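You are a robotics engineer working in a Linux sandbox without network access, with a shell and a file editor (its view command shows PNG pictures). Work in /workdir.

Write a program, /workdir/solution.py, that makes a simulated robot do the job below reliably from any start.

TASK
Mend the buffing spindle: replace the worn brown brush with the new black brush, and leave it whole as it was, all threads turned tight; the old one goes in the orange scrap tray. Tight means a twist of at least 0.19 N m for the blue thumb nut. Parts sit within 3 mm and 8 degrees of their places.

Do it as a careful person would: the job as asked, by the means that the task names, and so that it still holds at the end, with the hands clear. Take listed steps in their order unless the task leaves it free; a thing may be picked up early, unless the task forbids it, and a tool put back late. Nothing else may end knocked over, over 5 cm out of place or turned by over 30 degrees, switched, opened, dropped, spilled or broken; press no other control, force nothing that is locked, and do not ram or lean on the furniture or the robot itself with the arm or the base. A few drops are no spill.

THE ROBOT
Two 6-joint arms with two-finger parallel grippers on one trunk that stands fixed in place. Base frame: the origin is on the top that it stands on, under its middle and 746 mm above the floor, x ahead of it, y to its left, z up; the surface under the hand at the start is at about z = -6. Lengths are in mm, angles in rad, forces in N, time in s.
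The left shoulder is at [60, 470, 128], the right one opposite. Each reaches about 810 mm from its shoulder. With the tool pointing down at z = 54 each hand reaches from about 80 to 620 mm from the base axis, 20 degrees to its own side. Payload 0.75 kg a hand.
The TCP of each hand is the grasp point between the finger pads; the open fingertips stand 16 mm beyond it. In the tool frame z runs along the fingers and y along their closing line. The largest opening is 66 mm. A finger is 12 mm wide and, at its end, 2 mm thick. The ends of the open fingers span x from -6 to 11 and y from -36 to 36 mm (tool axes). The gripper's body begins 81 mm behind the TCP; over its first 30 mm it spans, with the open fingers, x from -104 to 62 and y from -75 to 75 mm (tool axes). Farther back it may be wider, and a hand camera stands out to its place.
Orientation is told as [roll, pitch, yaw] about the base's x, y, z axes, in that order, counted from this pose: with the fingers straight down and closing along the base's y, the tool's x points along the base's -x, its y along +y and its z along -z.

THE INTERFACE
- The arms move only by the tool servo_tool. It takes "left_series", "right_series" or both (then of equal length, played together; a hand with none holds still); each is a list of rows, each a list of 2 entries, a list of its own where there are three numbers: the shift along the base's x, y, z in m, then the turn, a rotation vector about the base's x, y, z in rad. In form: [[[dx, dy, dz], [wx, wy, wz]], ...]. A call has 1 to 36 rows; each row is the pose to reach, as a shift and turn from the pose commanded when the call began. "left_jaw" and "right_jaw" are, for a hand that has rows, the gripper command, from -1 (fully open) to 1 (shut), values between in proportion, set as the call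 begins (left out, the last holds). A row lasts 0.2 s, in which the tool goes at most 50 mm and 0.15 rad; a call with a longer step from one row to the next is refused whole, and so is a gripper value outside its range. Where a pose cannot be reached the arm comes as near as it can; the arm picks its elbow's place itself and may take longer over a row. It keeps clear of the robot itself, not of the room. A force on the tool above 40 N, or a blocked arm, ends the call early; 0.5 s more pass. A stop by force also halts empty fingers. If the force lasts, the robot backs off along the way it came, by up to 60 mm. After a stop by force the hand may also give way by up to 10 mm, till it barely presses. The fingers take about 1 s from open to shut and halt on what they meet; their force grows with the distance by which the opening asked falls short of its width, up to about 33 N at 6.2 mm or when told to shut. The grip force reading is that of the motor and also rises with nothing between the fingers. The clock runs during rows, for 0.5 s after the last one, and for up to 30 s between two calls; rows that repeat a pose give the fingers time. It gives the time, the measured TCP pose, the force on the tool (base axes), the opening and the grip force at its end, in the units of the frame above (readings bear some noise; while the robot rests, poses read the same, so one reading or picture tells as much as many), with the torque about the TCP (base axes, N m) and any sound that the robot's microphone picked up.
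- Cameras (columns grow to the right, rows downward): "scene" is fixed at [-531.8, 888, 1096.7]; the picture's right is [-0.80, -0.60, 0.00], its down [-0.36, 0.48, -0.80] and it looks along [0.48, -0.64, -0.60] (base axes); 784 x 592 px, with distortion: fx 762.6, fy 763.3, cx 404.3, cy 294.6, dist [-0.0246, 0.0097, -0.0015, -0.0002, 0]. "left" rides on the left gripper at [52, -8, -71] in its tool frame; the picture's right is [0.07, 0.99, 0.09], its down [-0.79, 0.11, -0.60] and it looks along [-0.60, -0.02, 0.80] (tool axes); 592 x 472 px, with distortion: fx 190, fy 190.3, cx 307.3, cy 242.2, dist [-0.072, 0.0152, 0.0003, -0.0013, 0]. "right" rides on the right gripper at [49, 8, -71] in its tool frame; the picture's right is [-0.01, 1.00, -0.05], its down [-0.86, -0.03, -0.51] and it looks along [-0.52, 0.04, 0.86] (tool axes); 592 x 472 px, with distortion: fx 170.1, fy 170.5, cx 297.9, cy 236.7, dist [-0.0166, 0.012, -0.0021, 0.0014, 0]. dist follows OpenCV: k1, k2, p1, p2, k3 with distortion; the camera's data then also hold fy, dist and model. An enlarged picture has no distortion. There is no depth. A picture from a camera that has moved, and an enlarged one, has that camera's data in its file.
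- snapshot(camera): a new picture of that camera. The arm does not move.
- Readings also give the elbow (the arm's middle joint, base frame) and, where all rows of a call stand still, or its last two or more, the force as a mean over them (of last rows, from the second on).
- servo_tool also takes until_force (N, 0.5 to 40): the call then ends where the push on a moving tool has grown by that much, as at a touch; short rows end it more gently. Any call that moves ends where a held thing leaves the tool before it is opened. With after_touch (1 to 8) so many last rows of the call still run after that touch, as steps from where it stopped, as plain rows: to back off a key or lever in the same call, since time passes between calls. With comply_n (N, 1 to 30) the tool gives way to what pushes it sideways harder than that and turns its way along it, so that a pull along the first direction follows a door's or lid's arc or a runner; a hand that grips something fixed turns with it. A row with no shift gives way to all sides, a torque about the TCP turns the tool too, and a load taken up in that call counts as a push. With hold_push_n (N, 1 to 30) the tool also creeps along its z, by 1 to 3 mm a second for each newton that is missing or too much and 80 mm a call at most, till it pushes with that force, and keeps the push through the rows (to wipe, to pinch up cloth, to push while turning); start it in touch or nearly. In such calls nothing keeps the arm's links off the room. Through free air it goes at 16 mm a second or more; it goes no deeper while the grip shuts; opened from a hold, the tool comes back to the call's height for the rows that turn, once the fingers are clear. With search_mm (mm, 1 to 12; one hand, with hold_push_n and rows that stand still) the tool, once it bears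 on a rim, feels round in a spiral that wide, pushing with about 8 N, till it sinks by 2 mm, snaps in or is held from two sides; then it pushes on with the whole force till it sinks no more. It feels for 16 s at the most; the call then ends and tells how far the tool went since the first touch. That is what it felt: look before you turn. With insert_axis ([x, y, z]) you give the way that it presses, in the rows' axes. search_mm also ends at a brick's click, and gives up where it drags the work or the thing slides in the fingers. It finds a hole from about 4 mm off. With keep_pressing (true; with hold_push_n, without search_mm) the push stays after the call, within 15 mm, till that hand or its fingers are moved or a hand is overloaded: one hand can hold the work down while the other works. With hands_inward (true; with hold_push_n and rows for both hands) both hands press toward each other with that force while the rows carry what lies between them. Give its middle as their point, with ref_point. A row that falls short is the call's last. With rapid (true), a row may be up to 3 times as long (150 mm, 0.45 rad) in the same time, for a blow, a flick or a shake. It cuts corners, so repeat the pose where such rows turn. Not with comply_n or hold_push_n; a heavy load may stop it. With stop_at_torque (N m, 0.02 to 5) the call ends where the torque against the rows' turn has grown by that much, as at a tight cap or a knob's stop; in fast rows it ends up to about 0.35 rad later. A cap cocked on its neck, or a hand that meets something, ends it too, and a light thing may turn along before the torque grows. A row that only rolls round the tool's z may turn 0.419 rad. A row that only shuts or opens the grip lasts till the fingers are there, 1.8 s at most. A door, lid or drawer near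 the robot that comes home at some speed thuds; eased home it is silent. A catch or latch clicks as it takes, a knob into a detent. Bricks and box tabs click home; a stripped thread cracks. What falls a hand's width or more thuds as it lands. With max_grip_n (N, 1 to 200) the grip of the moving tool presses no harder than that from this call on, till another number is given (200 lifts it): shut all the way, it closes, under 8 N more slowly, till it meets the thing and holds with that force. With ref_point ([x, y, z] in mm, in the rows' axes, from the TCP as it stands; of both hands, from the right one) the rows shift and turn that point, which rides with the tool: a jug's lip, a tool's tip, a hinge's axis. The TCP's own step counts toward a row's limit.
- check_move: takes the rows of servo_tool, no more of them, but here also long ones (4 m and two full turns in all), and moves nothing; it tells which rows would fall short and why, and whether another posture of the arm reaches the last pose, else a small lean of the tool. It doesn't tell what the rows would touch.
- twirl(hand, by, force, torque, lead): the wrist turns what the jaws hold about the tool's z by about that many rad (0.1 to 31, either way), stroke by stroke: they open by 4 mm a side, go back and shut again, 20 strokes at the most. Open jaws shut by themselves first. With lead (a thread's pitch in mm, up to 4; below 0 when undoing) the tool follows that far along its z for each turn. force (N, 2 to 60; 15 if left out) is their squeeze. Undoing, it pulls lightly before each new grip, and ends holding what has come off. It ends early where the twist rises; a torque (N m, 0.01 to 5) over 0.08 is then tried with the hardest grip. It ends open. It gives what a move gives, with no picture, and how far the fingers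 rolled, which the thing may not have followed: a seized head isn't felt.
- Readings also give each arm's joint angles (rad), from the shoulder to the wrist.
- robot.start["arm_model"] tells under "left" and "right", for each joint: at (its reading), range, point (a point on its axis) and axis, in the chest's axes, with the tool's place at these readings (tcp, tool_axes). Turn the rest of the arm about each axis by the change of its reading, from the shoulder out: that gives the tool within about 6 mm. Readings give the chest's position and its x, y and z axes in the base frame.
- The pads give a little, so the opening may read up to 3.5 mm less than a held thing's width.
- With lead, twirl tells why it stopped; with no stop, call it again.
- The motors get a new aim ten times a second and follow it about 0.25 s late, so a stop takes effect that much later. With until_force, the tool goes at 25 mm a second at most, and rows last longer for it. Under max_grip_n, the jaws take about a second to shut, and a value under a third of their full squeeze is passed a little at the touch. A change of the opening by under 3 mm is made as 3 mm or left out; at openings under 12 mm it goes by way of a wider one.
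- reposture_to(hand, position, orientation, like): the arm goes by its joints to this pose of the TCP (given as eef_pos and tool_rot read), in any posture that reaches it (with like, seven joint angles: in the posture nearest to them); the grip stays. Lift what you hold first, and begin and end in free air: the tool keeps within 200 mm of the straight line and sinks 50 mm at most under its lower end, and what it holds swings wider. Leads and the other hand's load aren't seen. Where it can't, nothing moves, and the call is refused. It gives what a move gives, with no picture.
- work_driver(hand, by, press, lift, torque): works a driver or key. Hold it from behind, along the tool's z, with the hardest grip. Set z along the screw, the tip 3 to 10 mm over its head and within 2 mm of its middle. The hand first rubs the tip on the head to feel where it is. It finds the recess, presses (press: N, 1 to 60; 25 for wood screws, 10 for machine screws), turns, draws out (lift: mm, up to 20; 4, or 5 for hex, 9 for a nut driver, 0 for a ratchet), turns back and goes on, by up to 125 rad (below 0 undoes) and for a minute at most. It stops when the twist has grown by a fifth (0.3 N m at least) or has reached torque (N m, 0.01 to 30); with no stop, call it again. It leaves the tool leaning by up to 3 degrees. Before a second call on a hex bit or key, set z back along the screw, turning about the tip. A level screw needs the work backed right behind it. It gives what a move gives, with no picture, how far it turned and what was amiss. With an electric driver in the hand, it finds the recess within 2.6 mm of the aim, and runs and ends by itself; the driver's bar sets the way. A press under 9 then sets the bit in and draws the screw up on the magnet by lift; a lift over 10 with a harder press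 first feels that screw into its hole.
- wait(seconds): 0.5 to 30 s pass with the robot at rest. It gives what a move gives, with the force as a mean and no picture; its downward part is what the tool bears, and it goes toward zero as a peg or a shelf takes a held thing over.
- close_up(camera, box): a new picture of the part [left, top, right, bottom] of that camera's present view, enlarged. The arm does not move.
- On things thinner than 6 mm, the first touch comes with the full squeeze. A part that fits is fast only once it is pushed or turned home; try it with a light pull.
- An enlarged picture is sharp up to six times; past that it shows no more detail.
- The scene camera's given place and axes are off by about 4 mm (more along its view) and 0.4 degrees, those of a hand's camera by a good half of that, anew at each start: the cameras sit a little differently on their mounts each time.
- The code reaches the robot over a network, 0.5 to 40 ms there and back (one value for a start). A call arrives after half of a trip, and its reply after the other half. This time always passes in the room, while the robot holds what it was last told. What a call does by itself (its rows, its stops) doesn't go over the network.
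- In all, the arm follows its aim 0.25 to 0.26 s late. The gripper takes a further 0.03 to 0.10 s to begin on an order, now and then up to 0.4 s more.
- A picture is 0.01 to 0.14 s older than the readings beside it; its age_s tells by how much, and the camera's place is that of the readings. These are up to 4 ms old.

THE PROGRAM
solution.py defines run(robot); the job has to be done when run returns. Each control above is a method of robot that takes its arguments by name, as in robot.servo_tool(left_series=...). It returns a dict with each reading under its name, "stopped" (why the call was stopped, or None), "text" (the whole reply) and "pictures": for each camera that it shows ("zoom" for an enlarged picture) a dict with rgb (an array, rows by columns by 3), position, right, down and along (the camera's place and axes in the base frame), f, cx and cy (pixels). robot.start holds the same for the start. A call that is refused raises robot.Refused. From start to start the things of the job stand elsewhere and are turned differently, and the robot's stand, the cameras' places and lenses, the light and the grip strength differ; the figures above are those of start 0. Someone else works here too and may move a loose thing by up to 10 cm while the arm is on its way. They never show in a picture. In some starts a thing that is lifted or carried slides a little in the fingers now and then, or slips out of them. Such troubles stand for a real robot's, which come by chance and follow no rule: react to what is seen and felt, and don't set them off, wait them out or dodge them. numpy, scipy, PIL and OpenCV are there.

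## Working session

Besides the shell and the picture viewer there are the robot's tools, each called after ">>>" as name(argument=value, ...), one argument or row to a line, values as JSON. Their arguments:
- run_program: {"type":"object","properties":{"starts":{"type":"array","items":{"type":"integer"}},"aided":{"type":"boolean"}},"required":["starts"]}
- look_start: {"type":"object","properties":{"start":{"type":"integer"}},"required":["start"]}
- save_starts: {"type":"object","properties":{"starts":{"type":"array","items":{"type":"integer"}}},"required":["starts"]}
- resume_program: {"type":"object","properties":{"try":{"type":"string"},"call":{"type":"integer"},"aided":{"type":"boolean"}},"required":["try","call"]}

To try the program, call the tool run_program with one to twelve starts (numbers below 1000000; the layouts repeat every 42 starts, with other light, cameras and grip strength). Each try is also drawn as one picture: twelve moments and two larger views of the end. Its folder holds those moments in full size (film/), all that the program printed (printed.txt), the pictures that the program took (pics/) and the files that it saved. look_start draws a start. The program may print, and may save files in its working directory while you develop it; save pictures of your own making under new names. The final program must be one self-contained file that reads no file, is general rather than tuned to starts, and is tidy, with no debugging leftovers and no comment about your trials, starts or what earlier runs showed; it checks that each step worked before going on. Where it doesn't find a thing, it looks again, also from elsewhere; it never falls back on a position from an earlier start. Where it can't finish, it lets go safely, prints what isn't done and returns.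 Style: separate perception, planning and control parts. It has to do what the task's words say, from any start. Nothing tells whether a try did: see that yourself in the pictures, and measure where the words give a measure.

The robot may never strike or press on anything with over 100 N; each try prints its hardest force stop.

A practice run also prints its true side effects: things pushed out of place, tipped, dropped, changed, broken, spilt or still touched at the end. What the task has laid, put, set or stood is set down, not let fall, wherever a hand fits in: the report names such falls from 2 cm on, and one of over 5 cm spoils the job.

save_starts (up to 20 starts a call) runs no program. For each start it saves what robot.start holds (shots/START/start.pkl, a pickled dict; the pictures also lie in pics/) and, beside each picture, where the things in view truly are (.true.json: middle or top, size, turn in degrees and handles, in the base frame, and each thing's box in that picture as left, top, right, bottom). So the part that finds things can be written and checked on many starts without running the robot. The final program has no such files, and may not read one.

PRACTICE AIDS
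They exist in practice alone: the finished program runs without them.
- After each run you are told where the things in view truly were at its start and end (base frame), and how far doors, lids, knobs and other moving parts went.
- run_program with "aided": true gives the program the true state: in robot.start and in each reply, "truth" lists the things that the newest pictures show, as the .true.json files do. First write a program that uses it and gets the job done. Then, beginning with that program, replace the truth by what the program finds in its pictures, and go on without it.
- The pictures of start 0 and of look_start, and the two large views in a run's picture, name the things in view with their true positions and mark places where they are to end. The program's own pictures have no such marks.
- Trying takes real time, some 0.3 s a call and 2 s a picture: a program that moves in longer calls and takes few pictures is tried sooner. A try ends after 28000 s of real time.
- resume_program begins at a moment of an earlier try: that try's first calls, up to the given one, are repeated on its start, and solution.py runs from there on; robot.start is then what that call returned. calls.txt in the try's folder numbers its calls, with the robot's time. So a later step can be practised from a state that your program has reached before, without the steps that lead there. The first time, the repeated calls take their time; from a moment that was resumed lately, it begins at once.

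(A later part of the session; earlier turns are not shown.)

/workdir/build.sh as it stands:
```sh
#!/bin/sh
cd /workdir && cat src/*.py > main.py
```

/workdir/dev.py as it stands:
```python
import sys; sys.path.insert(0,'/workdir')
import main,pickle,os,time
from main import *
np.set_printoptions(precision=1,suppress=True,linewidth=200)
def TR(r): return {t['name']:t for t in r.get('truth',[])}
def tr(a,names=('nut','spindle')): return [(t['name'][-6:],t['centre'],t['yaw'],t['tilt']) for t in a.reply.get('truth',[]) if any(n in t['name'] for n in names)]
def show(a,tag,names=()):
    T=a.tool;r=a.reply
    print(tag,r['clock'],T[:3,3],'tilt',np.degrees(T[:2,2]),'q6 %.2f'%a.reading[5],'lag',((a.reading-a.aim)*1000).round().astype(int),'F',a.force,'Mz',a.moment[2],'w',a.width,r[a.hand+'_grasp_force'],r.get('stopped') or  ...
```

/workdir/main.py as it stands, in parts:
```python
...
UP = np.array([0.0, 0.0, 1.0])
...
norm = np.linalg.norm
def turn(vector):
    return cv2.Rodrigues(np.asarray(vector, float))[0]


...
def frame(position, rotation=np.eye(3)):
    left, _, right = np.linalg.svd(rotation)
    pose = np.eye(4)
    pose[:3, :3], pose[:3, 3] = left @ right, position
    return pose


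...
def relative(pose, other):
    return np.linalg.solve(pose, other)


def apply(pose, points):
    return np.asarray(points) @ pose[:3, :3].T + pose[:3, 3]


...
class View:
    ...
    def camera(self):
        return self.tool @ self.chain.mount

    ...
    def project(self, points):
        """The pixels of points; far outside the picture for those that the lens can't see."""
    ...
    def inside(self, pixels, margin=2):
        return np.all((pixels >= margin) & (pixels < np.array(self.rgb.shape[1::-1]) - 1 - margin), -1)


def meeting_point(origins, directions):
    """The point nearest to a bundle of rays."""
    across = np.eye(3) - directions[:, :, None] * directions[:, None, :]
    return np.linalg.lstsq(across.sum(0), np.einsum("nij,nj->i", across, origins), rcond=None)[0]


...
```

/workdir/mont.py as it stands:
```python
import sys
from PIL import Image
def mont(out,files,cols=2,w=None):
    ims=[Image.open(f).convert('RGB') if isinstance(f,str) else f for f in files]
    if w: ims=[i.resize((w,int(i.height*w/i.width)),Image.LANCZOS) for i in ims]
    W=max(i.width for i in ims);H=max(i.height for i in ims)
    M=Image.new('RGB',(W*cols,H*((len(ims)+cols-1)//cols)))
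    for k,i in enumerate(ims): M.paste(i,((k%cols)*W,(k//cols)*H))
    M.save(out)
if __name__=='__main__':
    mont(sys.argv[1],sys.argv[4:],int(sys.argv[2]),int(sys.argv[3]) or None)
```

```bash
cd /workdir; cat runs/015_start21/printed.txt; for s in 8 3 14 26 11; do grep -v '^s \|^nut\|^new' runs/015_start$s/printed.txt | cut -c1-400 | sed 's/array//g'; done; grep -h -i 'stop\|short' runs/015*/printed.txt
```

```text
s 3.7 [325.5  93.9 272.7] tilt [-11.5   1.4] q6 1.11 lag [  73  -42  100  -72 -184  -32] F [ -9.9  10.3 -15.8] Mz 0.58 w 66.0 0.0  left hand out of reach, approached as far as the arm can: row 4 (row 4: joint 5 at its end (1 is at the shoulder); short by 9.0 mm and 0.035 rad)
s 5.7 [207.8  21.2 266.5] tilt [-6.8 -1.4] q6 1.26 lag [ 81  46  -3 -78 -74  -7] F [  5.5 -15.    7.1] Mz -0.07 w 66.0 0.0 
s 9.7 [252.  111.2 264.7] tilt [ 9.7 22.5] q6 2.10 lag [ 89  92 -86 -76  38 -18] F [ 1.3 -4.1  2.1] Mz -0.1 w 66.0 0.0 
s 12.7 [170.3 127.  214. ] tilt [ 1.4 10.8] q6 1.75 lag [104  74 -47 -75 -17  40] F [ 1.6 -6.2  1.2] Mz 0.0 w 66.0 0.0 
s 15.9 [182.4 173.6 321.9] tilt [-7.4 -3.3] q6 0.83 lag [  98    0   47  -43 -121   32] F [ 0.1  0.7 -5. ] Mz 0.05 w 66.0 0.1 
s 18.3 [165.3 320.1 235.1] tilt [17.7 -0.7] q6 0.92 lag [191  11  34 -56 -63 143] F [ 0.9 -3.5  3.9] Mz 0.04 w 66.0 0.0 
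s 21.3 [212.2 303.3 312.3] tilt [ -0.4 -15. ] q6 0.78 lag [ 170  -57   73  -56 -132  101] F [-2.3  0.8 -2.7] Mz 0.02 w 66.0 0.1 
s 24.7 [338.2 348.2 280.5] tilt [-24.8  -6.8] q6 -0.31 lag [  35  -68  113   90 -109   26] F [-7.1  2.3 -5. ] Mz 0.05 w 66.0 0.1 
s 28.5 [311.1 196.9 227.7] tilt [-17.3 -18.6] q6 -1.04 lag [ 26  -1  46  88 -63 -32] F [ 0.4 -0.6  3.3] Mz -0.1 w 66.0 0.0 
s 32.5 [327.7  77.4 220.9] tilt [ 7.1 -6.7] q6 0.39 lag [  57  -28   90  -10 -138    8] F [-4.8  8.2 -4.1] Mz -0.01 w 66.0 0.1 
s 37.8 [ 328.3 -152.1  284.9] tilt [-15.9  -4.5] q6 1.00 lag [  -6 -189  325  -68 -161 -135] F [ -9.4  -8.7 -10.2] Mz -0.2 w 66.0 0.0  right hand out of reach, approached as far as the arm can: row 10 (row 10: joint 5 at its end (1 is at the shoulder); short by 25.0 mm and 0.07 rad)
s 40.2 [194.8 -16.7 271.1] tilt [-7.4  4.7] q6 1.29 lag [  18 -172  294  -45 -125  -83] F [-1.4 -4.6 -1.1] Mz 0.08 w 66.0 0.0 
s 44.2 [257.3 -97.3 257.2] tilt [  9.7 -20.6] q6 2.14 lag [  21 -103  170  -27  -42  -50] F [-0.9 -1.4  0.5] Mz 0.1 w 66.0 0.1 
s 47.2 [ 177.9 -119.5  223.3] tilt [  1.4 -13. ] q6 1.69 lag [ 28 -63 106 -39 -15 -45] F [3.6 9.9 2.5] Mz -0.04 w 66.0 0.2 
s 50.4 [ 193.6 -171.6  323.3] tilt [-7.8 -0.3] q6 0.81 lag [  9 -85 120 -29 -42 -68] F [ 0.6  0.9 -3.8] Mz -0.09 w 66.0 0.1 
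s 52.8 [ 173.8 -324.8  258. ] tilt [18.2  3.1] q6 0.82 lag [ 30 -98  45 -27  35 -53] F [1.1 3.  3.8] Mz -0.01 w 66.0 0.0 
s 55.8 [ 224.8 -305.9  303. ] tilt [-3.8 12.2] q6 0.78 lag [-31 -85  60 -27   9 -94] F [-3.2 -1.9 -5.1] Mz -0.04 w 66.0 0.1 
s 59.2 [ 343.7 -328.5  262.4] tilt [-21.4  -0.2] q6 -0.26 lag [ -51  -85  108    5  -40 -115] F [-5.4 -2.8 -2.4] Mz 0.02 w 66.0 0.1 
s 63.0 [ 294.5 -197.7  228.4] tilt [-18.2  19.5] q6 -0.98 lag [ -48  -64  100   28   -7 -114] F [6.5 2.8 1.9] Mz 0.04 w 66.0 0.0 
s 66.8 [305.9 -74.3 220.7] tilt [3.8 8.8] q6 0.39 lag [  -2 -126  195   -4  -98  -75] F [-3.6 -6.  -1.8] Mz -0.01 w 66.0 0.0 
[3.1 3.3] 7.00197172164917
[[-21.9  -1.2  -0.4  40.6  59.1  18.9  -0.2   1.4  -2.6  -1.3   1.1   0.7]
 [  9.4   0.6  -3.4 -18.1  41.6 -46.5   1.9   0.3   2.1   0.1   1.1  -0. ]] [106 210  12  12 168  63  29  38   9 171  75 210  12  45 214 105  59  39   0 103]
[array([-2.5, -1.8, -3. ]), array([ 0.9, -0.8, -0.3]), array([0.7, 0.4, 0.6]), array([ 0.3, -0.7, -1.2]), array([-0. , -0.8, -0.3]), array([0.3, 0.1, 0.8])]
nut 94.2 [255.2 -15.4 168.2] tilt [-3.2 -3.1] q6 -2.17 lag [-13 -85 156  34 -22 -74] F [-4.  -9.8 -3. ] Mz 0.0 w 66.0 0.0 
nut 96.0 [257.  -13.8 157.1] tilt [-0.8 -0.8] q6 -0.08 lag [  -6 -123  256   13 -135  -78] F [ 4.6 11.9  1.3] Mz 0.03 w 66.0 0.0 
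nut 97.9 [255.4 -16.3 169.1] tilt [ 1.4 -3.7] q6 2.04 lag [  16 -106  189  -41  -54  -58] F [ -5.1 -10.1  -4. ] Mz -0.01 w 66.0 0.0 
[array([ 5.2, -5.2, -2. ]), array([-0.8,  0.2, -5.8]), array([-0.1,  0.5, -0.8]), array([ 0.2,  0.2, -0.8])]
new 117.9 [299.3 215.5 119.9] tilt [-6.9  4.9] q6 -2.12 lag [ 41  81 -69  63  78 -18] F [-4.4  5.6 -1.2] Mz 0.03 w 66.0 0.1 
new 119.7 [301.7 213.8 114.5] tilt [-0.2 -0.3] q6 -0.02 lag [  52    4   43   42 -103  -18] F [ 4.8 -6.1  0.3] Mz 0.04 w 66.0 0.0 
new 121.5 [299.9 217.8 117.9] tilt [2.  8.9] q6 2.20 lag [122  48 -17 -93  14  98] F [-3.3  4.4 -1.4] Mz -0.08 w 66.0 0.2 
                                                                                                                                                                                                                                                                                                                                                                                                                                                                                                                                                                                                                                                                                                                                                                                                                                                                                                                                                                                                                                                                                                                                                                                                                                                                                                                                                                                                                                                                                                                                                            
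[3.2 3.3] 5.714746952056885
[[-18.4  -3.1  -9.5  71.7  -7.7 -12.8   0.    2.   -0.1  -3.7  -3.3  -2.3]
 [-12.9  -2.3   0.2   5.7  16.  -31.3   0.7  -1.4  -2.8   5.2   3.4   2. ]] [ 43 159  20  13 192  58  42  80   5 149  51 181  27  49 216 105  53  14   0  98]
[([ 1.2, -1.1, -1.2]), ([ 0.3,  0.8, -1.1]), ([ 0.4, -0.1, -0.6])]
[([ 3.8, -1.3, -1.2]), ([ 0.7,  0.2, -2.6]), ([-0.2, -0. , -0.5])]
                                                                                                                                                                                                                                                                                                                                                                                                                
[3.6 3.3] 6.903146028518677
[[ 13.   -2.4  -6.6 -22.4 -11.1  80.7  -0.2  -0.   -6.4   2.3  -1.4  -1.7]
 [-14.1  -6.6   0.3  20.2  19.3 -87.9   2.   -1.5   0.8   4.4   1.7  -0.2]] [ 41  77  13  32  62   3  37   0   0 126 108  93  51  96 149  75  84  42  19  56]
[([-0.1,  0.9, -1.3]), ([0.1, 0.1, 0.5])]
[([ 2.8, -4.2, -3.2]), ([ 1.3,  0.2, -7.2]), ([ 0.6, -0.7, -0.4]), ([ 0.1,  0.3, -0.1])]
                                                                                                                                                                                                                                                                                                                                                                                                                
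[3.7 4.3] 5.656435489654541
[[-21.4   0.5  -1.5  42.2  19.2   0.5   0.9   1.2  -1.1  -2.4   3.5   2.3]
 [-12.   -4.9   7.2  48.3 -16.3 -32.2   0.3  -0.4  -2.7   1.5   4.1   2.3]] [104  91  27  75 117 111  74  65   0  35   3  82   2   2 112  29  23  14   0 117]
[([-0.7, -0.2,  0.9]), ([ 0.9, -0.5,  0.7]), ([ 0.3, -1. , -1.6]), ([-0.9,  1. ,  1.7]), ([ 0.5, -0.5, -2.1]), ([ 0.1,  0.2, -2.6])]
[([ 2.9, -1.9, -0.8]), ([-1.1, -0.3, -1.9]), ([-0.3, -0.2, -1.9]), ([-0.3,  0.5, -0.4])]
                                                                                                                                                                                                                                                                                                                                                                                                                
[3.6 4.6] 6.743399620056152
[[  0.6   6.9   3.9  18.8 -43.8  25.9   0.1   2.9   3.9  -2.8   1.5   0.6]
 [ 25.5  11.1  -7.7 -96.5   8.7  50.2   3.1   0.8   0.3   2.   -0.6  -0.2]] [146 156  25  84 146  95  92  64   0  58   0 142   6   8 137  36   6   0   0 164]
[([-1.6, -1.7, -0.4]), ([-0. , -0.6, -0.4]), ([ 0.3, -0.2,  1. ])]
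[([-0.1,  0.3, -1.9]), ([-1.2,  0.9, -2.2]), ([-1.1, -0.4, -1. ]), ([-0.6, -0. ,  0.1])]
                                                                                                                                                                                                                                                                                                                                                                                                                
[3.3 4.1] 7.965454339981079
[[-16.4  -1.7  -3.1  19.1  37.8 -58.7  -0.3  -0.5   1.2  -2.1   1.5   1.9]
 [ 21.2   6.2   1.1 -39.2 -12.8 -20.8   0.5  -1.5   1.8  -1.2   2.3   1.2]] [135 163  57 114 204 163 160  82   0  60   2 159  22  15 158  46  18   0   0 196]
[([-1.6, -1.7, -0.1]), ([-0.2, -0.3, -0.4])]
[([ 0. , -0.4, -2. ]), ([-0.8,  0.6,  0.4]), ([-1.5,  1.6, -2.7]), ([ 0. , -0.7,  0.6]), ([ 0.1, -0.3, -0.9])]
                                                                                                                                                                                                                                                                                                                                                                                                                
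s 5.5 [332.1 145.9 282.9] tilt [-15.8   4.3] q6 1.05 lag [ -17 -155  280  -63 -151 -100] F [-9.2  9.9 -9.1] Mz 0.13 w 66.1 0.1  left hand out of reach, approached as far as the arm can: row 5 (row 5: joint 5 at its end (1 is at the shoulder); short by 19.0 mm and 0.052 rad)
s 39.4 [ 319.4 -152.1  290.1] tilt [-16.3  -5. ] q6 1.02 lag [  -5 -191  309  -59 -131 -127] F [-7.1 -8.5 -6.2] Mz -0.06 w 66.1 0.1  right hand out of reach, approached as far as the arm can: row 10 (row 10: joint 5 at its end (1 is at the shoulder); short by 24.0 mm and 0.087 rad)
s 4.7 [328.7 132.4 278.9] tilt [-15.2   4.7] q6 1.07 lag [  12 -120  228  -66 -142  -78] F [-8.7  8.5 -8.3] Mz 0.02 w 65.9 0.1  left hand out of reach, approached as far as the arm can: row 5 (row 5: joint 5 at its end (1 is at the shoulder); short by 10.0 mm and 0.07 rad)
s 38.4 [ 321.9 -151.5  286.4] tilt [-16.5  -5.4] q6 1.01 lag [ -11 -185  310  -59 -134 -133] F [-7.4 -7.7 -7. ] Mz -0.09 w 65.9 0.0  right hand out of reach, approached as far as the arm can: row 10 (row 10: joint 5 at its end (1 is at the shoulder); short by 25.0 mm and 0.087 rad)
s 3.7 [325.5  93.9 272.7] tilt [-11.5   1.4] q6 1.11 lag [  73  -42  100  -72 -184  -32] F [ -9.9  10.3 -15.8] Mz 0.58 w 66.0 0.0  left hand out of reach, approached as far as the arm can: row 4 (row 4: joint 5 at its end (1 is at the shoulder); short by 9.0 mm and 0.035 rad)
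s 37.8 [ 328.3 -152.1  284.9] tilt [-15.9  -4.5] q6 1.00 lag [  -6 -189  325  -68 -161 -135] F [ -9.4  -8.7 -10.2] Mz -0.2 w 66.0 0.0  right hand out of reach, approached as far as the arm can: row 10 (row 10: joint 5 at its end (1 is at the shoulder); short by 25.0 mm and 0.07 rad)
s 5.3 [323.3 143.6 290.8] tilt [-14.7   4.8] q6 1.05 lag [   8 -167  266  -78 -135  -97] F [-8.3  8.6 -7.2] Mz 0.06 w 66.0 0.2  left hand out of reach, approached as far as the arm can: row 5 (row 5: joint 5 at its end (1 is at the shoulder); short by 18.0 mm and 0.07 rad)
s 39.2 [ 319.9 -151.8  288.9] tilt [-16.3  -5.3] q6 1.02 lag [  -5 -185  312  -57 -137 -118] F [-7.6 -9.1 -7.7] Mz -0.06 w 66.0 0.1  right hand out of reach, approached as far as the arm can: row 10 (row 10: joint 5 at its end (1 is at the shoulder); short by 23.0 mm and 0.07 rad)
s 4.9 [336.2 162.4 284.7] tilt [-16.7   5.2] q6 1.01 lag [ -47 -179  318  -74 -136 -130] F [-8.9  7.7 -7.2] Mz 0.07 w 65.9 0.1  left hand out of reach, approached as far as the arm can: row 10 (row 10: joint 5 at its end (1 is at the shoulder); short by 34.0 mm and 0.035 rad)
s 39.3 [ 319.3 -150.3  283.8] tilt [-16.8  -5.9] q6 1.01 lag [  -8 -191  331  -69 -148 -132] F [-8.6 -9.3 -6.9] Mz -0.02 w 65.9 0.1  right hand out of reach, approached as far as the arm can: row 10 (row 10: joint 5 at its end (1 is at the shoulder); short by 24.0 mm and 0.07 rad)
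s 4.3 [327.4 133.7 279.5] tilt [-15.6   4.9] q6 1.07 lag [  11 -120  230  -64 -133  -73] F [-8.3  8.7 -7. ] Mz 0.04 w 65.9 0.1  left hand out of reach, approached as far as the arm can: row 5 (row 5: joint 5 at its end (1 is at the shoulder); short by 11.0 mm and 0.052 rad)
s 38.1 [ 319.9 -151.4  286.1] tilt [-16.5  -5.6] q6 1.01 lag [  -4 -191  321  -68 -140 -132] F [-8.  -8.1 -6.8] Mz -0.05 w 65.9 0.0  right hand out of reach, approached as far as the arm can: row 10 (row 10: joint 5 at its end (1 is at the shoulder); short by 25.0 mm and 0.07 rad)
```

```bash
cd /workdir && python3 -c "
from dev import *
from mont import mont
from PIL import Image
D=pickle.load(open('runs/015_start26/log.pkl','rb'))
mont('v/a.png',[Image.fromarray(v.rgb) for v in D['views']],5,320)
for v in D['views'][:10]: print((v.angles*100).round(),v.matrix[0,0])
print(D['views'][10].matrix[0,0],D['chains'][1].limits.T)
"
```

```text
[ 83.  47.  72.  17. 219. 105.] 185.3
[122.  44.  82.  15. 184. 129.] 185.3
[122.  45.  90. -34. 208. 212.] 185.3
[129.  15. 141.  -8. 177. 172.] 185.3
[107.  -3. 129.  14. 193.  81.] 185.3
[124. -71. 212. -28. 157.  84.] 185.3
[ 59. -45. 176.  22. 175.  77.] 185.3
[ 36.   9. 138.  17. 203. -26.] 185.3
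[ 60.   1. 164.  48. 159. -99.] 185.3
[101.  24. 129.   0. 143.  39.] 185.3
212.5 [[-3.1 -1.8  0.  -3.1 -1.8 -3.1]
 [ 3.1  1.2  3.1  3.1  2.2  3.1]]
```

View /workdir/v/a.png

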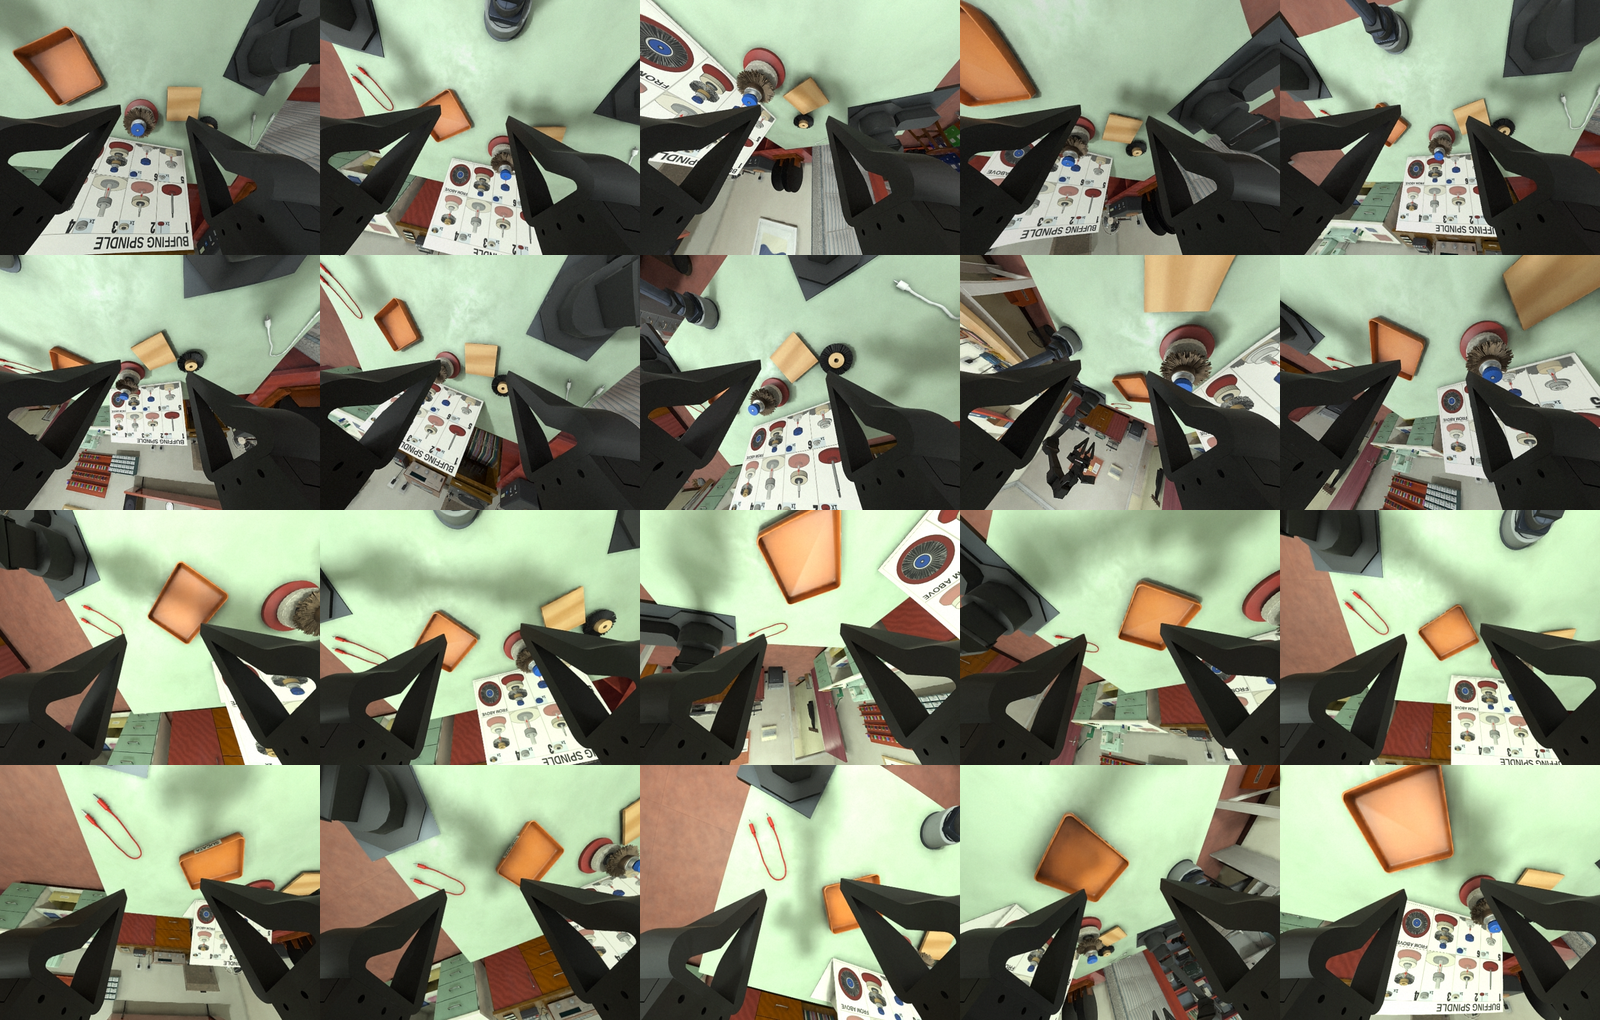

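```bash
cd /workdir && python3 -c "
from dev import *
from mont import mont
from PIL import Image
I=[]
for s in (8,21,3,14,26,11):
    D=pickle.load(open(f'runs/015_start{s}/log.pkl','rb'));m=D['more']
    I+=[Image.fromarray(v.rgb) for v in (m[1][1],m[1][2],m[2][2],m[4][1],m[3][2])]
mont('v/a.png',I,5,300)
"
```

```text
(no output)
```

View /workdir/v/a.png

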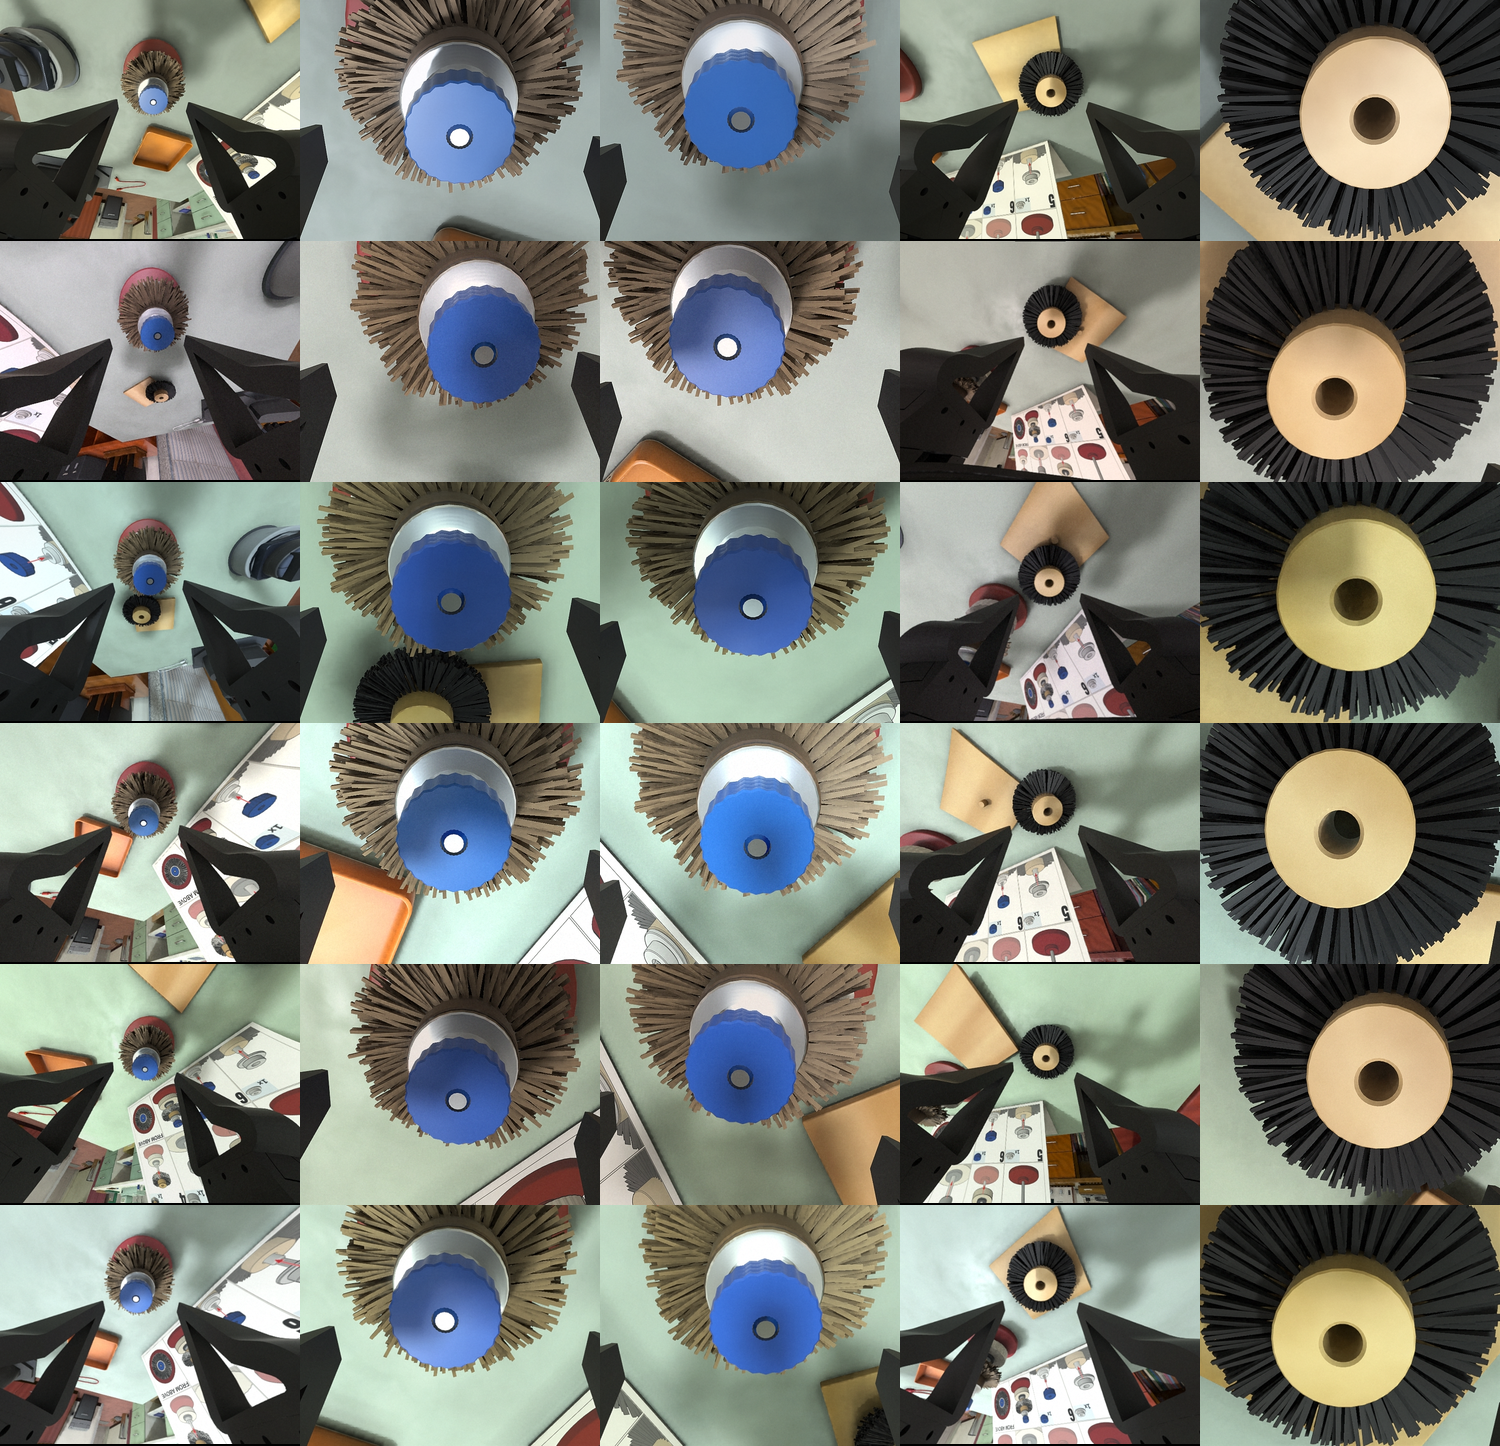

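```bash
cd /workdir && cat > src/c_rims.py <<'E'


@dataclass(frozen=True)
class Shape:
    """A turned part at nominal size. Its pose is that of the middle of its top face, with z up."""

    steps: tuple  # radius, and depths of top and bottom, of each cylinder
    rims: tuple  # radius and depth of each circular edge to look for


NUT = Shape(((16.6, 0, 11), (10, 11, 16)), ((16.6, 0), (4.0, 0), (16.6, 11)))
HUB = Shape(((22, 0, 43),), ((22, 0), (7.3, 0), (22, 13)))
FLANGE = Shape(((14.25, 0, 9.5), (21, 9.5, 13)), ((14.25, 0), (5.75, 0), (21, 9.5)))


def sample(image, pixels):
    pixels = pixels.astype(np.float32)
    return cv2.remap(image, pixels[..., 0], pixels[..., 1], cv2.INTER_LINEAR)


def visible_rims(view, shape, size, pose):
    """Points on a part's edges that it doesn't hide itself, and their outward directions, in its own frame."""
    points = []
    for radius, depth in shape.rims:
        angles = np.linspace(0, 2 * np.pi, int(24 + 3 * radius), endpoint=False)
        points.append(np.c_[radius * np.cos(angles), radius * np.sin(angles), np.full(len(angles), -depth)])
    points = np.vstack(points) * size
    sight = relative(pose, view.camera)[:3, 3] - points
    slope, seen = sight[:, :2] / np.maximum(sight[:, 2:], 1e-3), np.ones(len(points), bool)
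    nearest = -np.sum(points[:, :2] * slope, 1) / (np.sum(slope ** 2, 1) + 1e-9)
    for radius, top, bottom in np.array(shape.steps) * size:
        rise = np.clip(nearest, np.maximum(-bottom - points[:, 2], 1.0), -top - points[:, 2])
        seen &= (rise < 0.9) | (norm(points[:, :2] + slope * rise[:, None], axis=1) > radius + 0.1)
    outward = points[seen] * [1, 1, 0]
    return points[seen], outward / norm(outward, axis=1, keepdims=True)


def gradients(view, blur):
    smooth = cv2.GaussianBlur(np.sqrt(view.rgb.astype(np.float32) + 10), (0, 0), blur)
    return [cv2.Sobel(smooth, cv2.CV_32F, *order) * (blur / 8) for order in ((1, 0), (0, 1))]


def search_rims(view, shape, size, guess, reach):
    """Slide a part sideways from a guess to where its edges best run along those in the picture."""
    pixels_per_mm = view.matrix[0, 0] / relative(view.camera, guess)[2, 3]
    step = max(0.7, reach / 40)
    gx, gy = gradients(view, max(1.0, 0.3 * pixels_per_mm))
    field = np.dstack([(gx * gx - gy * gy).sum(2), 2 * (gx * gy).sum(2)]) / ((gx * gx + gy * gy).sum(2, keepdims=True) + 0.1)
    field = cv2.GaussianBlur(field, (0, 0), max(0.5, 0.5 * step * pixels_per_mm))
    points, outward = visible_rims(view, shape, size, guess)
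    along = view.project(apply(guess, points + 0.1 * np.cross(UP, outward))) - view.project(apply(guess, points))
    doubled = 2 * np.arctan2(along[:, 0], -along[:, 1])
    shifts = np.mgrid[-reach:reach + step:step, -reach:reach + step:step, :1].reshape(3, -1).T
    found = sample(field, view.project(apply(guess, points + shifts[:, None])))
    scores = np.mean(found[..., 0] * np.cos(doubled) + found[..., 1] * np.sin(doubled), 1)
    return guess @ frame(shifts[scores.argmax()]), scores.max()


def fit_rims(view, shape, size, guess, reach=8.0, lean=0.01):
    """A part's pose from its edges in one view, and the share of the edges that were found.

    The part may lie within reach of the guess, and lean from it by about so many rad.
    """
    start, _ = search_rims(view, shape, size, guess, reach)
    pixels_per_mm = view.matrix[0, 0] / relative(view.camera, start)[2, 3]
    gx, gy = gradients(view, max(1.0, 0.2 * pixels_per_mm))
    posed = lambda change: start @ frame(change[:3], turn([*change[3:], 0]))
    change = np.zeros(5)
    for window in (2.5, 2.0, 1.5, 1.2, 0.9, 0.9):
        pose, steps = posed(change), np.linspace(-1, 1, 41)
        points, outward = visible_rims(view, shape, size, pose)
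        pixels = view.project(apply(pose, points[:, None] + window * steps[:, None] * outward[:, None]))
        across = pixels[:, -1] - pixels[:, 0]
        nx, ny = (across / (norm(across, axis=1, keepdims=True) + 1e-9)).T[:, :, None, None]
        ex, ey = sample(gx, pixels), sample(gy, pixels)
        strength = norm(ex * nx + ey * ny, axis=2) - 0.5 * norm(ey * nx - ex * ny, axis=2)
        strength[strength < ndimage.maximum_filter1d(strength, 3, axis=1, mode="constant", cval=np.inf)] = 0
        best = np.argmax(strength * np.exp(-steps ** 2), 1)
        edges = pixels[np.arange(len(points)), best]
        used = (strength.max(1) > 0.12) & view.inside(edges)
        if used.sum() < 20:
            return pose, 0.0
        origin, rays = view.rays(edges[used])

        def misses(change):
            pose = posed(change)
            eye, sight = apply(np.linalg.inv(pose), origin), rays @ pose[:3, :3]
            hits = eye[:2] + sight[:, :2] * (points[used, 2:] - eye[2]) / sight[:, 2:]
            return norm(hits, axis=1) - norm(points[used, :2], axis=1)

        def cost(change):
            miss = misses(change) / (0.3 * window)
            return np.r_[np.sign(miss) * np.sqrt(np.log1p(miss ** 2)), 3 * change[3:] / lean, change[2] / 5]

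        change = least_squares(cost, change, x_scale=[1, 1, 1, 0.05, 0.05], max_nfev=12).x
    fit_rims.dbg=(edges[used],misses(change),points[used])
    return posed(change), np.sum(np.abs(misses(change)) < 0.5) / len(points)
E
./build.sh; cat >> dev.py <<'E'
from PIL import Image
from mont import mont
def draw(v,shape,size,pose,txt=''):
    im=v.rgb.copy()
    for u in v.project(apply(pose,visible_rims(v,shape,size,pose)[0])): cv2.circle(im,tuple(np.round(u*16).astype(int).tolist()),24,(255,0,0),-1,cv2.LINE_AA,4)
    cv2.putText(im,txt,(5,30),0,0.9,(255,0,255),2)
    return Image.fromarray(im)
E
cat > t3.py <<'E'
from dev import *
I=[]
for s in (8,21,3,14,26,11):
    D=pickle.load(open(f'runs/015_start{s}/log.pkl','rb'));m=D['more'];T=D['T']
    sp=T['buffing spindle'];size=sp['size'][2]/142;print(s,'size %.3f'%size,sp['size'],T['new black brush']['size'])
    for name,shape,p,lean in(('nut',NUT,np.r_[sp['centre'][:2],sp['foot_top_z'][1]],0.1),('new',HUB,np.array(T['new black brush']['centre'])+[0,0,21.5*size],0.3)):
        O=[];P=[];Z=[];Q=[]
        for n,w,v in m:
            if n!=name: continue
            pose,q=fit_rims(v,shape,size,frame(p),15,lean);O.append(v.camera[:3,3]);P.append(pose[:3,3]);Z.append(np.degrees(pose[:2,2]));Q.append(q)
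            e,ms,pt=fit_rims.dbg;key=(norm(pt[:,:2],axis=1)*100).round()+pt[:,2].round(2)
            rs=[np.median(ms[key==k]) for k in np.unique(key)]
        I.append(draw(v,shape,size,pose))
        O=np.array(O);P=np.array(P);d=norm(P-O,axis=1);c=meeting_point(O,(P-O)/d[:,None])
        print('  ',name,'err',c-p,'scale',(norm(c-O,axis=1)/d*100),'miss',norm(np.cross(c-O,(P-O)/d[:,None]),axis=1),'tilt',*Z,np.array(Q)*100,np.array(rs)*10)
mont('v/a.png',I,4,400)
E
time python3 t3.py
```

```text
8 size 0.986 [123.0, 123.0, 140.0] [95.0, 95.0, 43.0]
   nut err [ 2.5 -3.6  0.8] scale [99.8 98.9 99.8] miss [1.3 1.2 1.2] tilt [-0.  -0.7] [ 0.3 -1.9] [-0.3 -0.3] [90.1 97.  97.7] [ 0.2 -0.8  0.1]
   new err [ 4.3 -3.7  4.5] scale [98.2 98.2 98.2] miss [1.4 1.2 1.3] tilt [-0.5 -0.5] [ 1.9 -0.4] [0.6 1.6] [94.9 86.9 93.7] [-0.   0.4  0. ]
21 size 0.979 [122.0, 122.0, 139.0] [94.0, 94.0, 43.0]
   nut err [-9.3 -0.9  0.7] scale [ 99.7 100.5  99.6] miss [0.2 0.9 1. ] tilt [-0.4  0.2] [ 0.  -8.6] [ 0.2 -2.2] [91.1 79.3 97.7] [ 0.9 -0.1 -0.2]
   new err [-9.8  0.7  2.1] scale [98.  97.9 98.1] miss [0.3 0.1 0.3] tilt [-1.2 -0.4] [ 0.6 -0.7] [-0.1  1.1] [96.3 98.7 93.2] [ 0.   0.4 -0. ]
3 size 1.049 [132.0, 132.0, 149.0] [102.0, 102.0, 46.0]
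   nut err [ 0.6 -0.5  0.7] scale [100.2 100.4 100.3] miss [0.6 0.7 0.6] tilt [-0.5 -0.1] [-0.6 -0.2] [ 0.5 -0.4] [86.5 97.7 91. ] [ 0.2 -0.3  0.2]
   new err [ 1.7  0.2 -1.6] scale [101.3 101.6 101.7] miss [0.9 1.  1.1] tilt [-1.7 -0.1] [ 0.3 -1. ] [0.3 1.1] [97.5 99.4 96.9] [ 0.   0.5 -0.4]
14 size 1.000 [125.0, 125.0, 142.0] [97.0, 97.0, 44.0]
   nut err [-0.4  1.   0.7] scale [100.  100.   99.9] miss [0.8 0.7 0.8] tilt [-0.2  0. ] [0.4 0.4] [0.4 0. ] [98.5 96.9 96.3] [-0.4 -0.6  0.2]
   new err [-0.8  3.6 -4.9] scale [101.9 103.8 105.4] miss [0.3 0.6 0.6] tilt [8.4 9.4] [-4.3  4.7] [ 6.6 -3.6] [91.9 64.4 56.8] [ 1.4 -0.1  0.2]
26 size 0.979 [123.0, 123.0, 139.0] [95.0, 95.0, 43.0]
   nut err [ 4.4 -3.  -2.6] scale [100.7 100.5 100.6] miss [0.9 1.  0.9] tilt [ 0.4 -0.5] [0.4 0.4] [ 0.6 -0.3] [97.7 93.2 92.5] [-1.2 -0.7  0.1]
   new err [ 6.  -3.  -1.4] scale [99.2 99.3 99.3] miss [0.9 1.  0.7] tilt [-0.5 -0.8] [ 1.8 -0.4] [0.3 1.4] [94.3 90.7 94.4] [-0.   0.4 -0. ]
11 size 0.986 [123.0, 123.0, 140.0] [95.0, 95.0, 43.0]
   nut err [-3.4  1.3  0.4] scale [99.5 99.2 99.4] miss [0.7 0.7 0.8] tilt [-0.3 -0.2] [-0.   0.1] [ 0.1 -0.2] [94.8 92.3 94.7] [-1.2 -0.8  0.3]
   new err [-4.8  0.8  1.8] scale [98.9 98.3 98.5] miss [0.4 0.7 0.5] tilt [-1.6 -0.6] [ 0.7 -1. ] [-0.1  1.2] [96.3 98.7 97.5] [ 0.   0.5 -0. ]
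real	0m5.746s
user	0m5.410s
sys	0m0.545s
```

View /workdir/v/a.png

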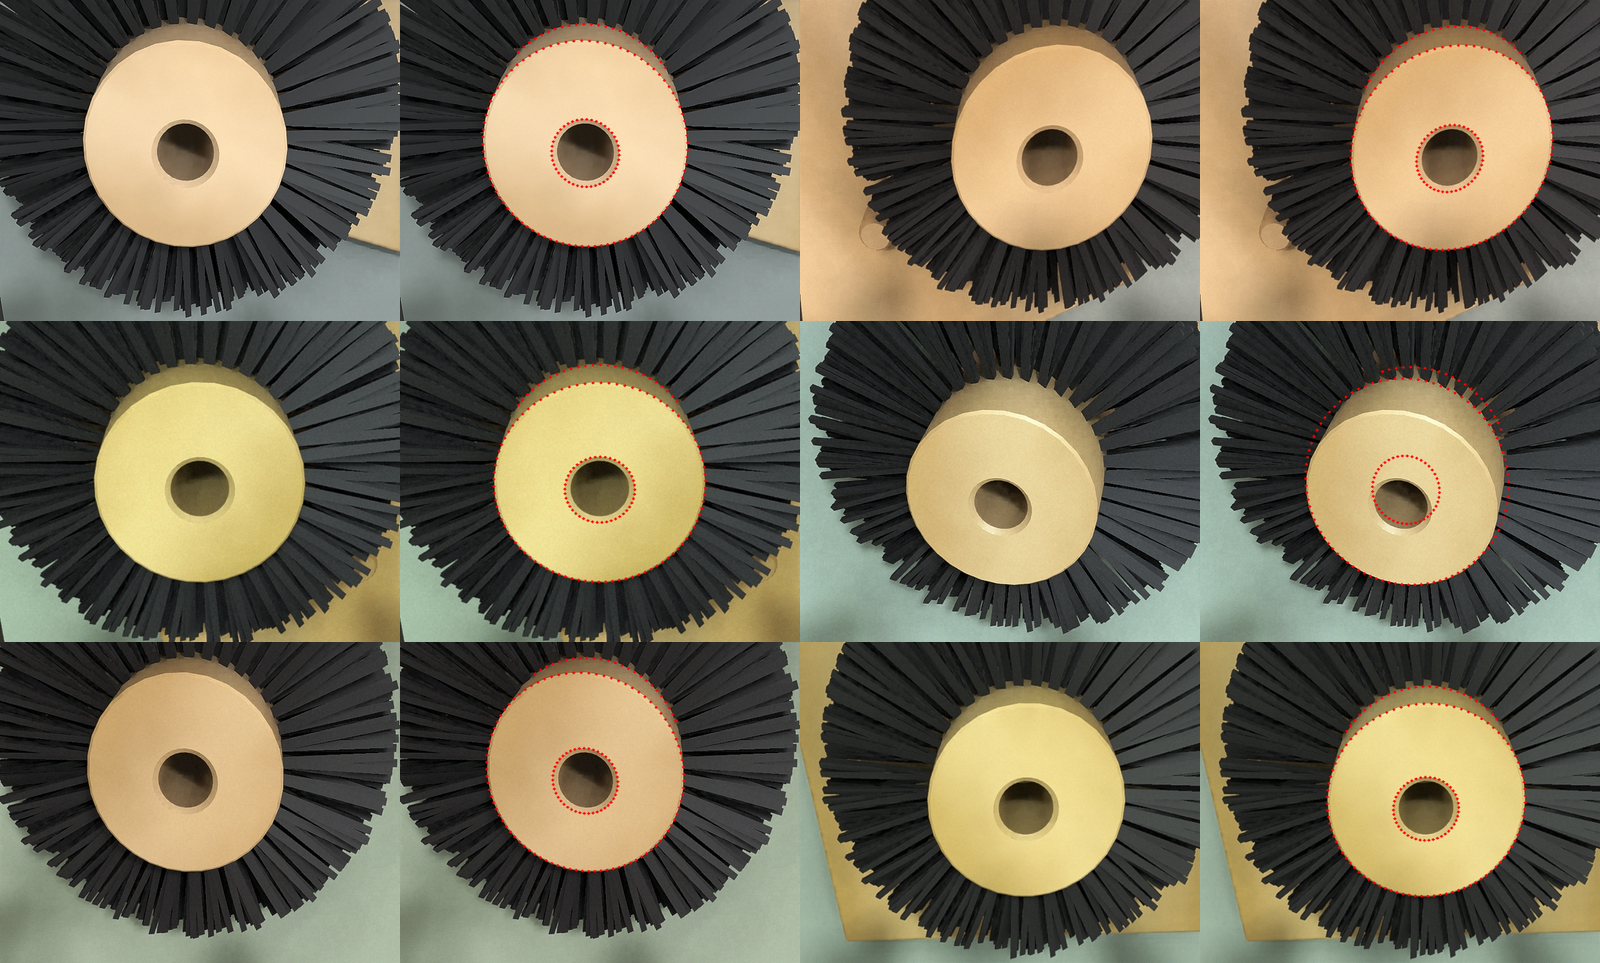

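```bash
cd /workdir && cat > t4.py <<'E'
from dev import *
np.set_printoptions(precision=2)
for s in (8,21,3,14,26,11):
    D=pickle.load(open(f'runs/015_start{s}/log.pkl','rb'));out=[]
    for n,w,v in D['more'][1::3]:
        H,W=v.rgb.shape[:2];uv=np.mgrid[:H,:W][::-1].reshape(2,-1).T
        o,d=v.rays(uv);px=w.project(o+d*150).reshape(H,W,2)
        a=cv2.cvtColor(sample(w.rgb,px),7).astype(np.float32);k=v.matrix[0,0]/w.matrix[0,0];b=cv2.GaussianBlur(cv2.cvtColor(v.rgb,7).astype(np.float32),(0,0),k*0.6)
        cc,M=cv2.findTransformECC(b,a,np.eye(2,3,dtype=np.float32),cv2.MOTION_AFFINE)
        c=np.array([W/2,H/2]);print(s,'zoom %.1f'%k,'shift in wide px',(M@np.r_[c,1]-c)/k,(M[:,:2]-np.eye(2)).ravel()*100,(v.camera-w.camera)[:3,3])
E
python3 t4.py
```

```text
8 zoom 3.8 shift in wide px [-0.32 -0.19] [ 0.17 -0.13 -0.24 -0.01] [-0. -0.  0.]
8 zoom 4.8 shift in wide px [-0.39 -0.19] [ 0.08 -0.05 -0.06  0.04] [-0.1 -0.   0. ]
21 zoom 3.3 shift in wide px [-0.28  0.09] [ 0.13 -0.27  0.26  0.01] [-0.1 -0.1 -0.1]
21 zoom 5.3 shift in wide px [-0.2  -0.25] [ 0.2   0.74 -0.66  0.03] [-0.  0. -0.]
3 zoom 3.5 shift in wide px [-0.34 -0.26] [ 0.18 -0.24  0.19  0.1 ] [-0.1  0.  -0. ]
3 zoom 5.2 shift in wide px [-0.34  0.01] [ 0.21  0.5  -0.69  0.13] [-0. -0. -0.]
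14 zoom 3.8 shift in wide px [-0.29 -0.41] [ 0.24  0.1  -0.29  0.09] [-0.1 -0.1 -0.1]
14 zoom 4.8 shift in wide px [-0.36 -0.42] [ 0.02  0.09 -0.06 -0.08] [-0.  -0.1 -0. ]
26 zoom 4.0 shift in wide px [-0.45 -0.36] [ 0.13 -0.15 -0.08 -0.11] [ 0.  0. -0.]
26 zoom 5.3 shift in wide px [-0.15 -0.3 ] [ 0.15  0.35 -0.32  0.03] [-0.  0. -0.]
11 zoom 3.3 shift in wide px [-0.33 -0.31] [ 0.28  0.31 -0.48 -0.04] [-0.  0.  0.]
11 zoom 4.4 shift in wide px [-0.49 -0.1 ] [-0.    0.61 -0.67  0.07] [-0.1  0.   0. ]
```

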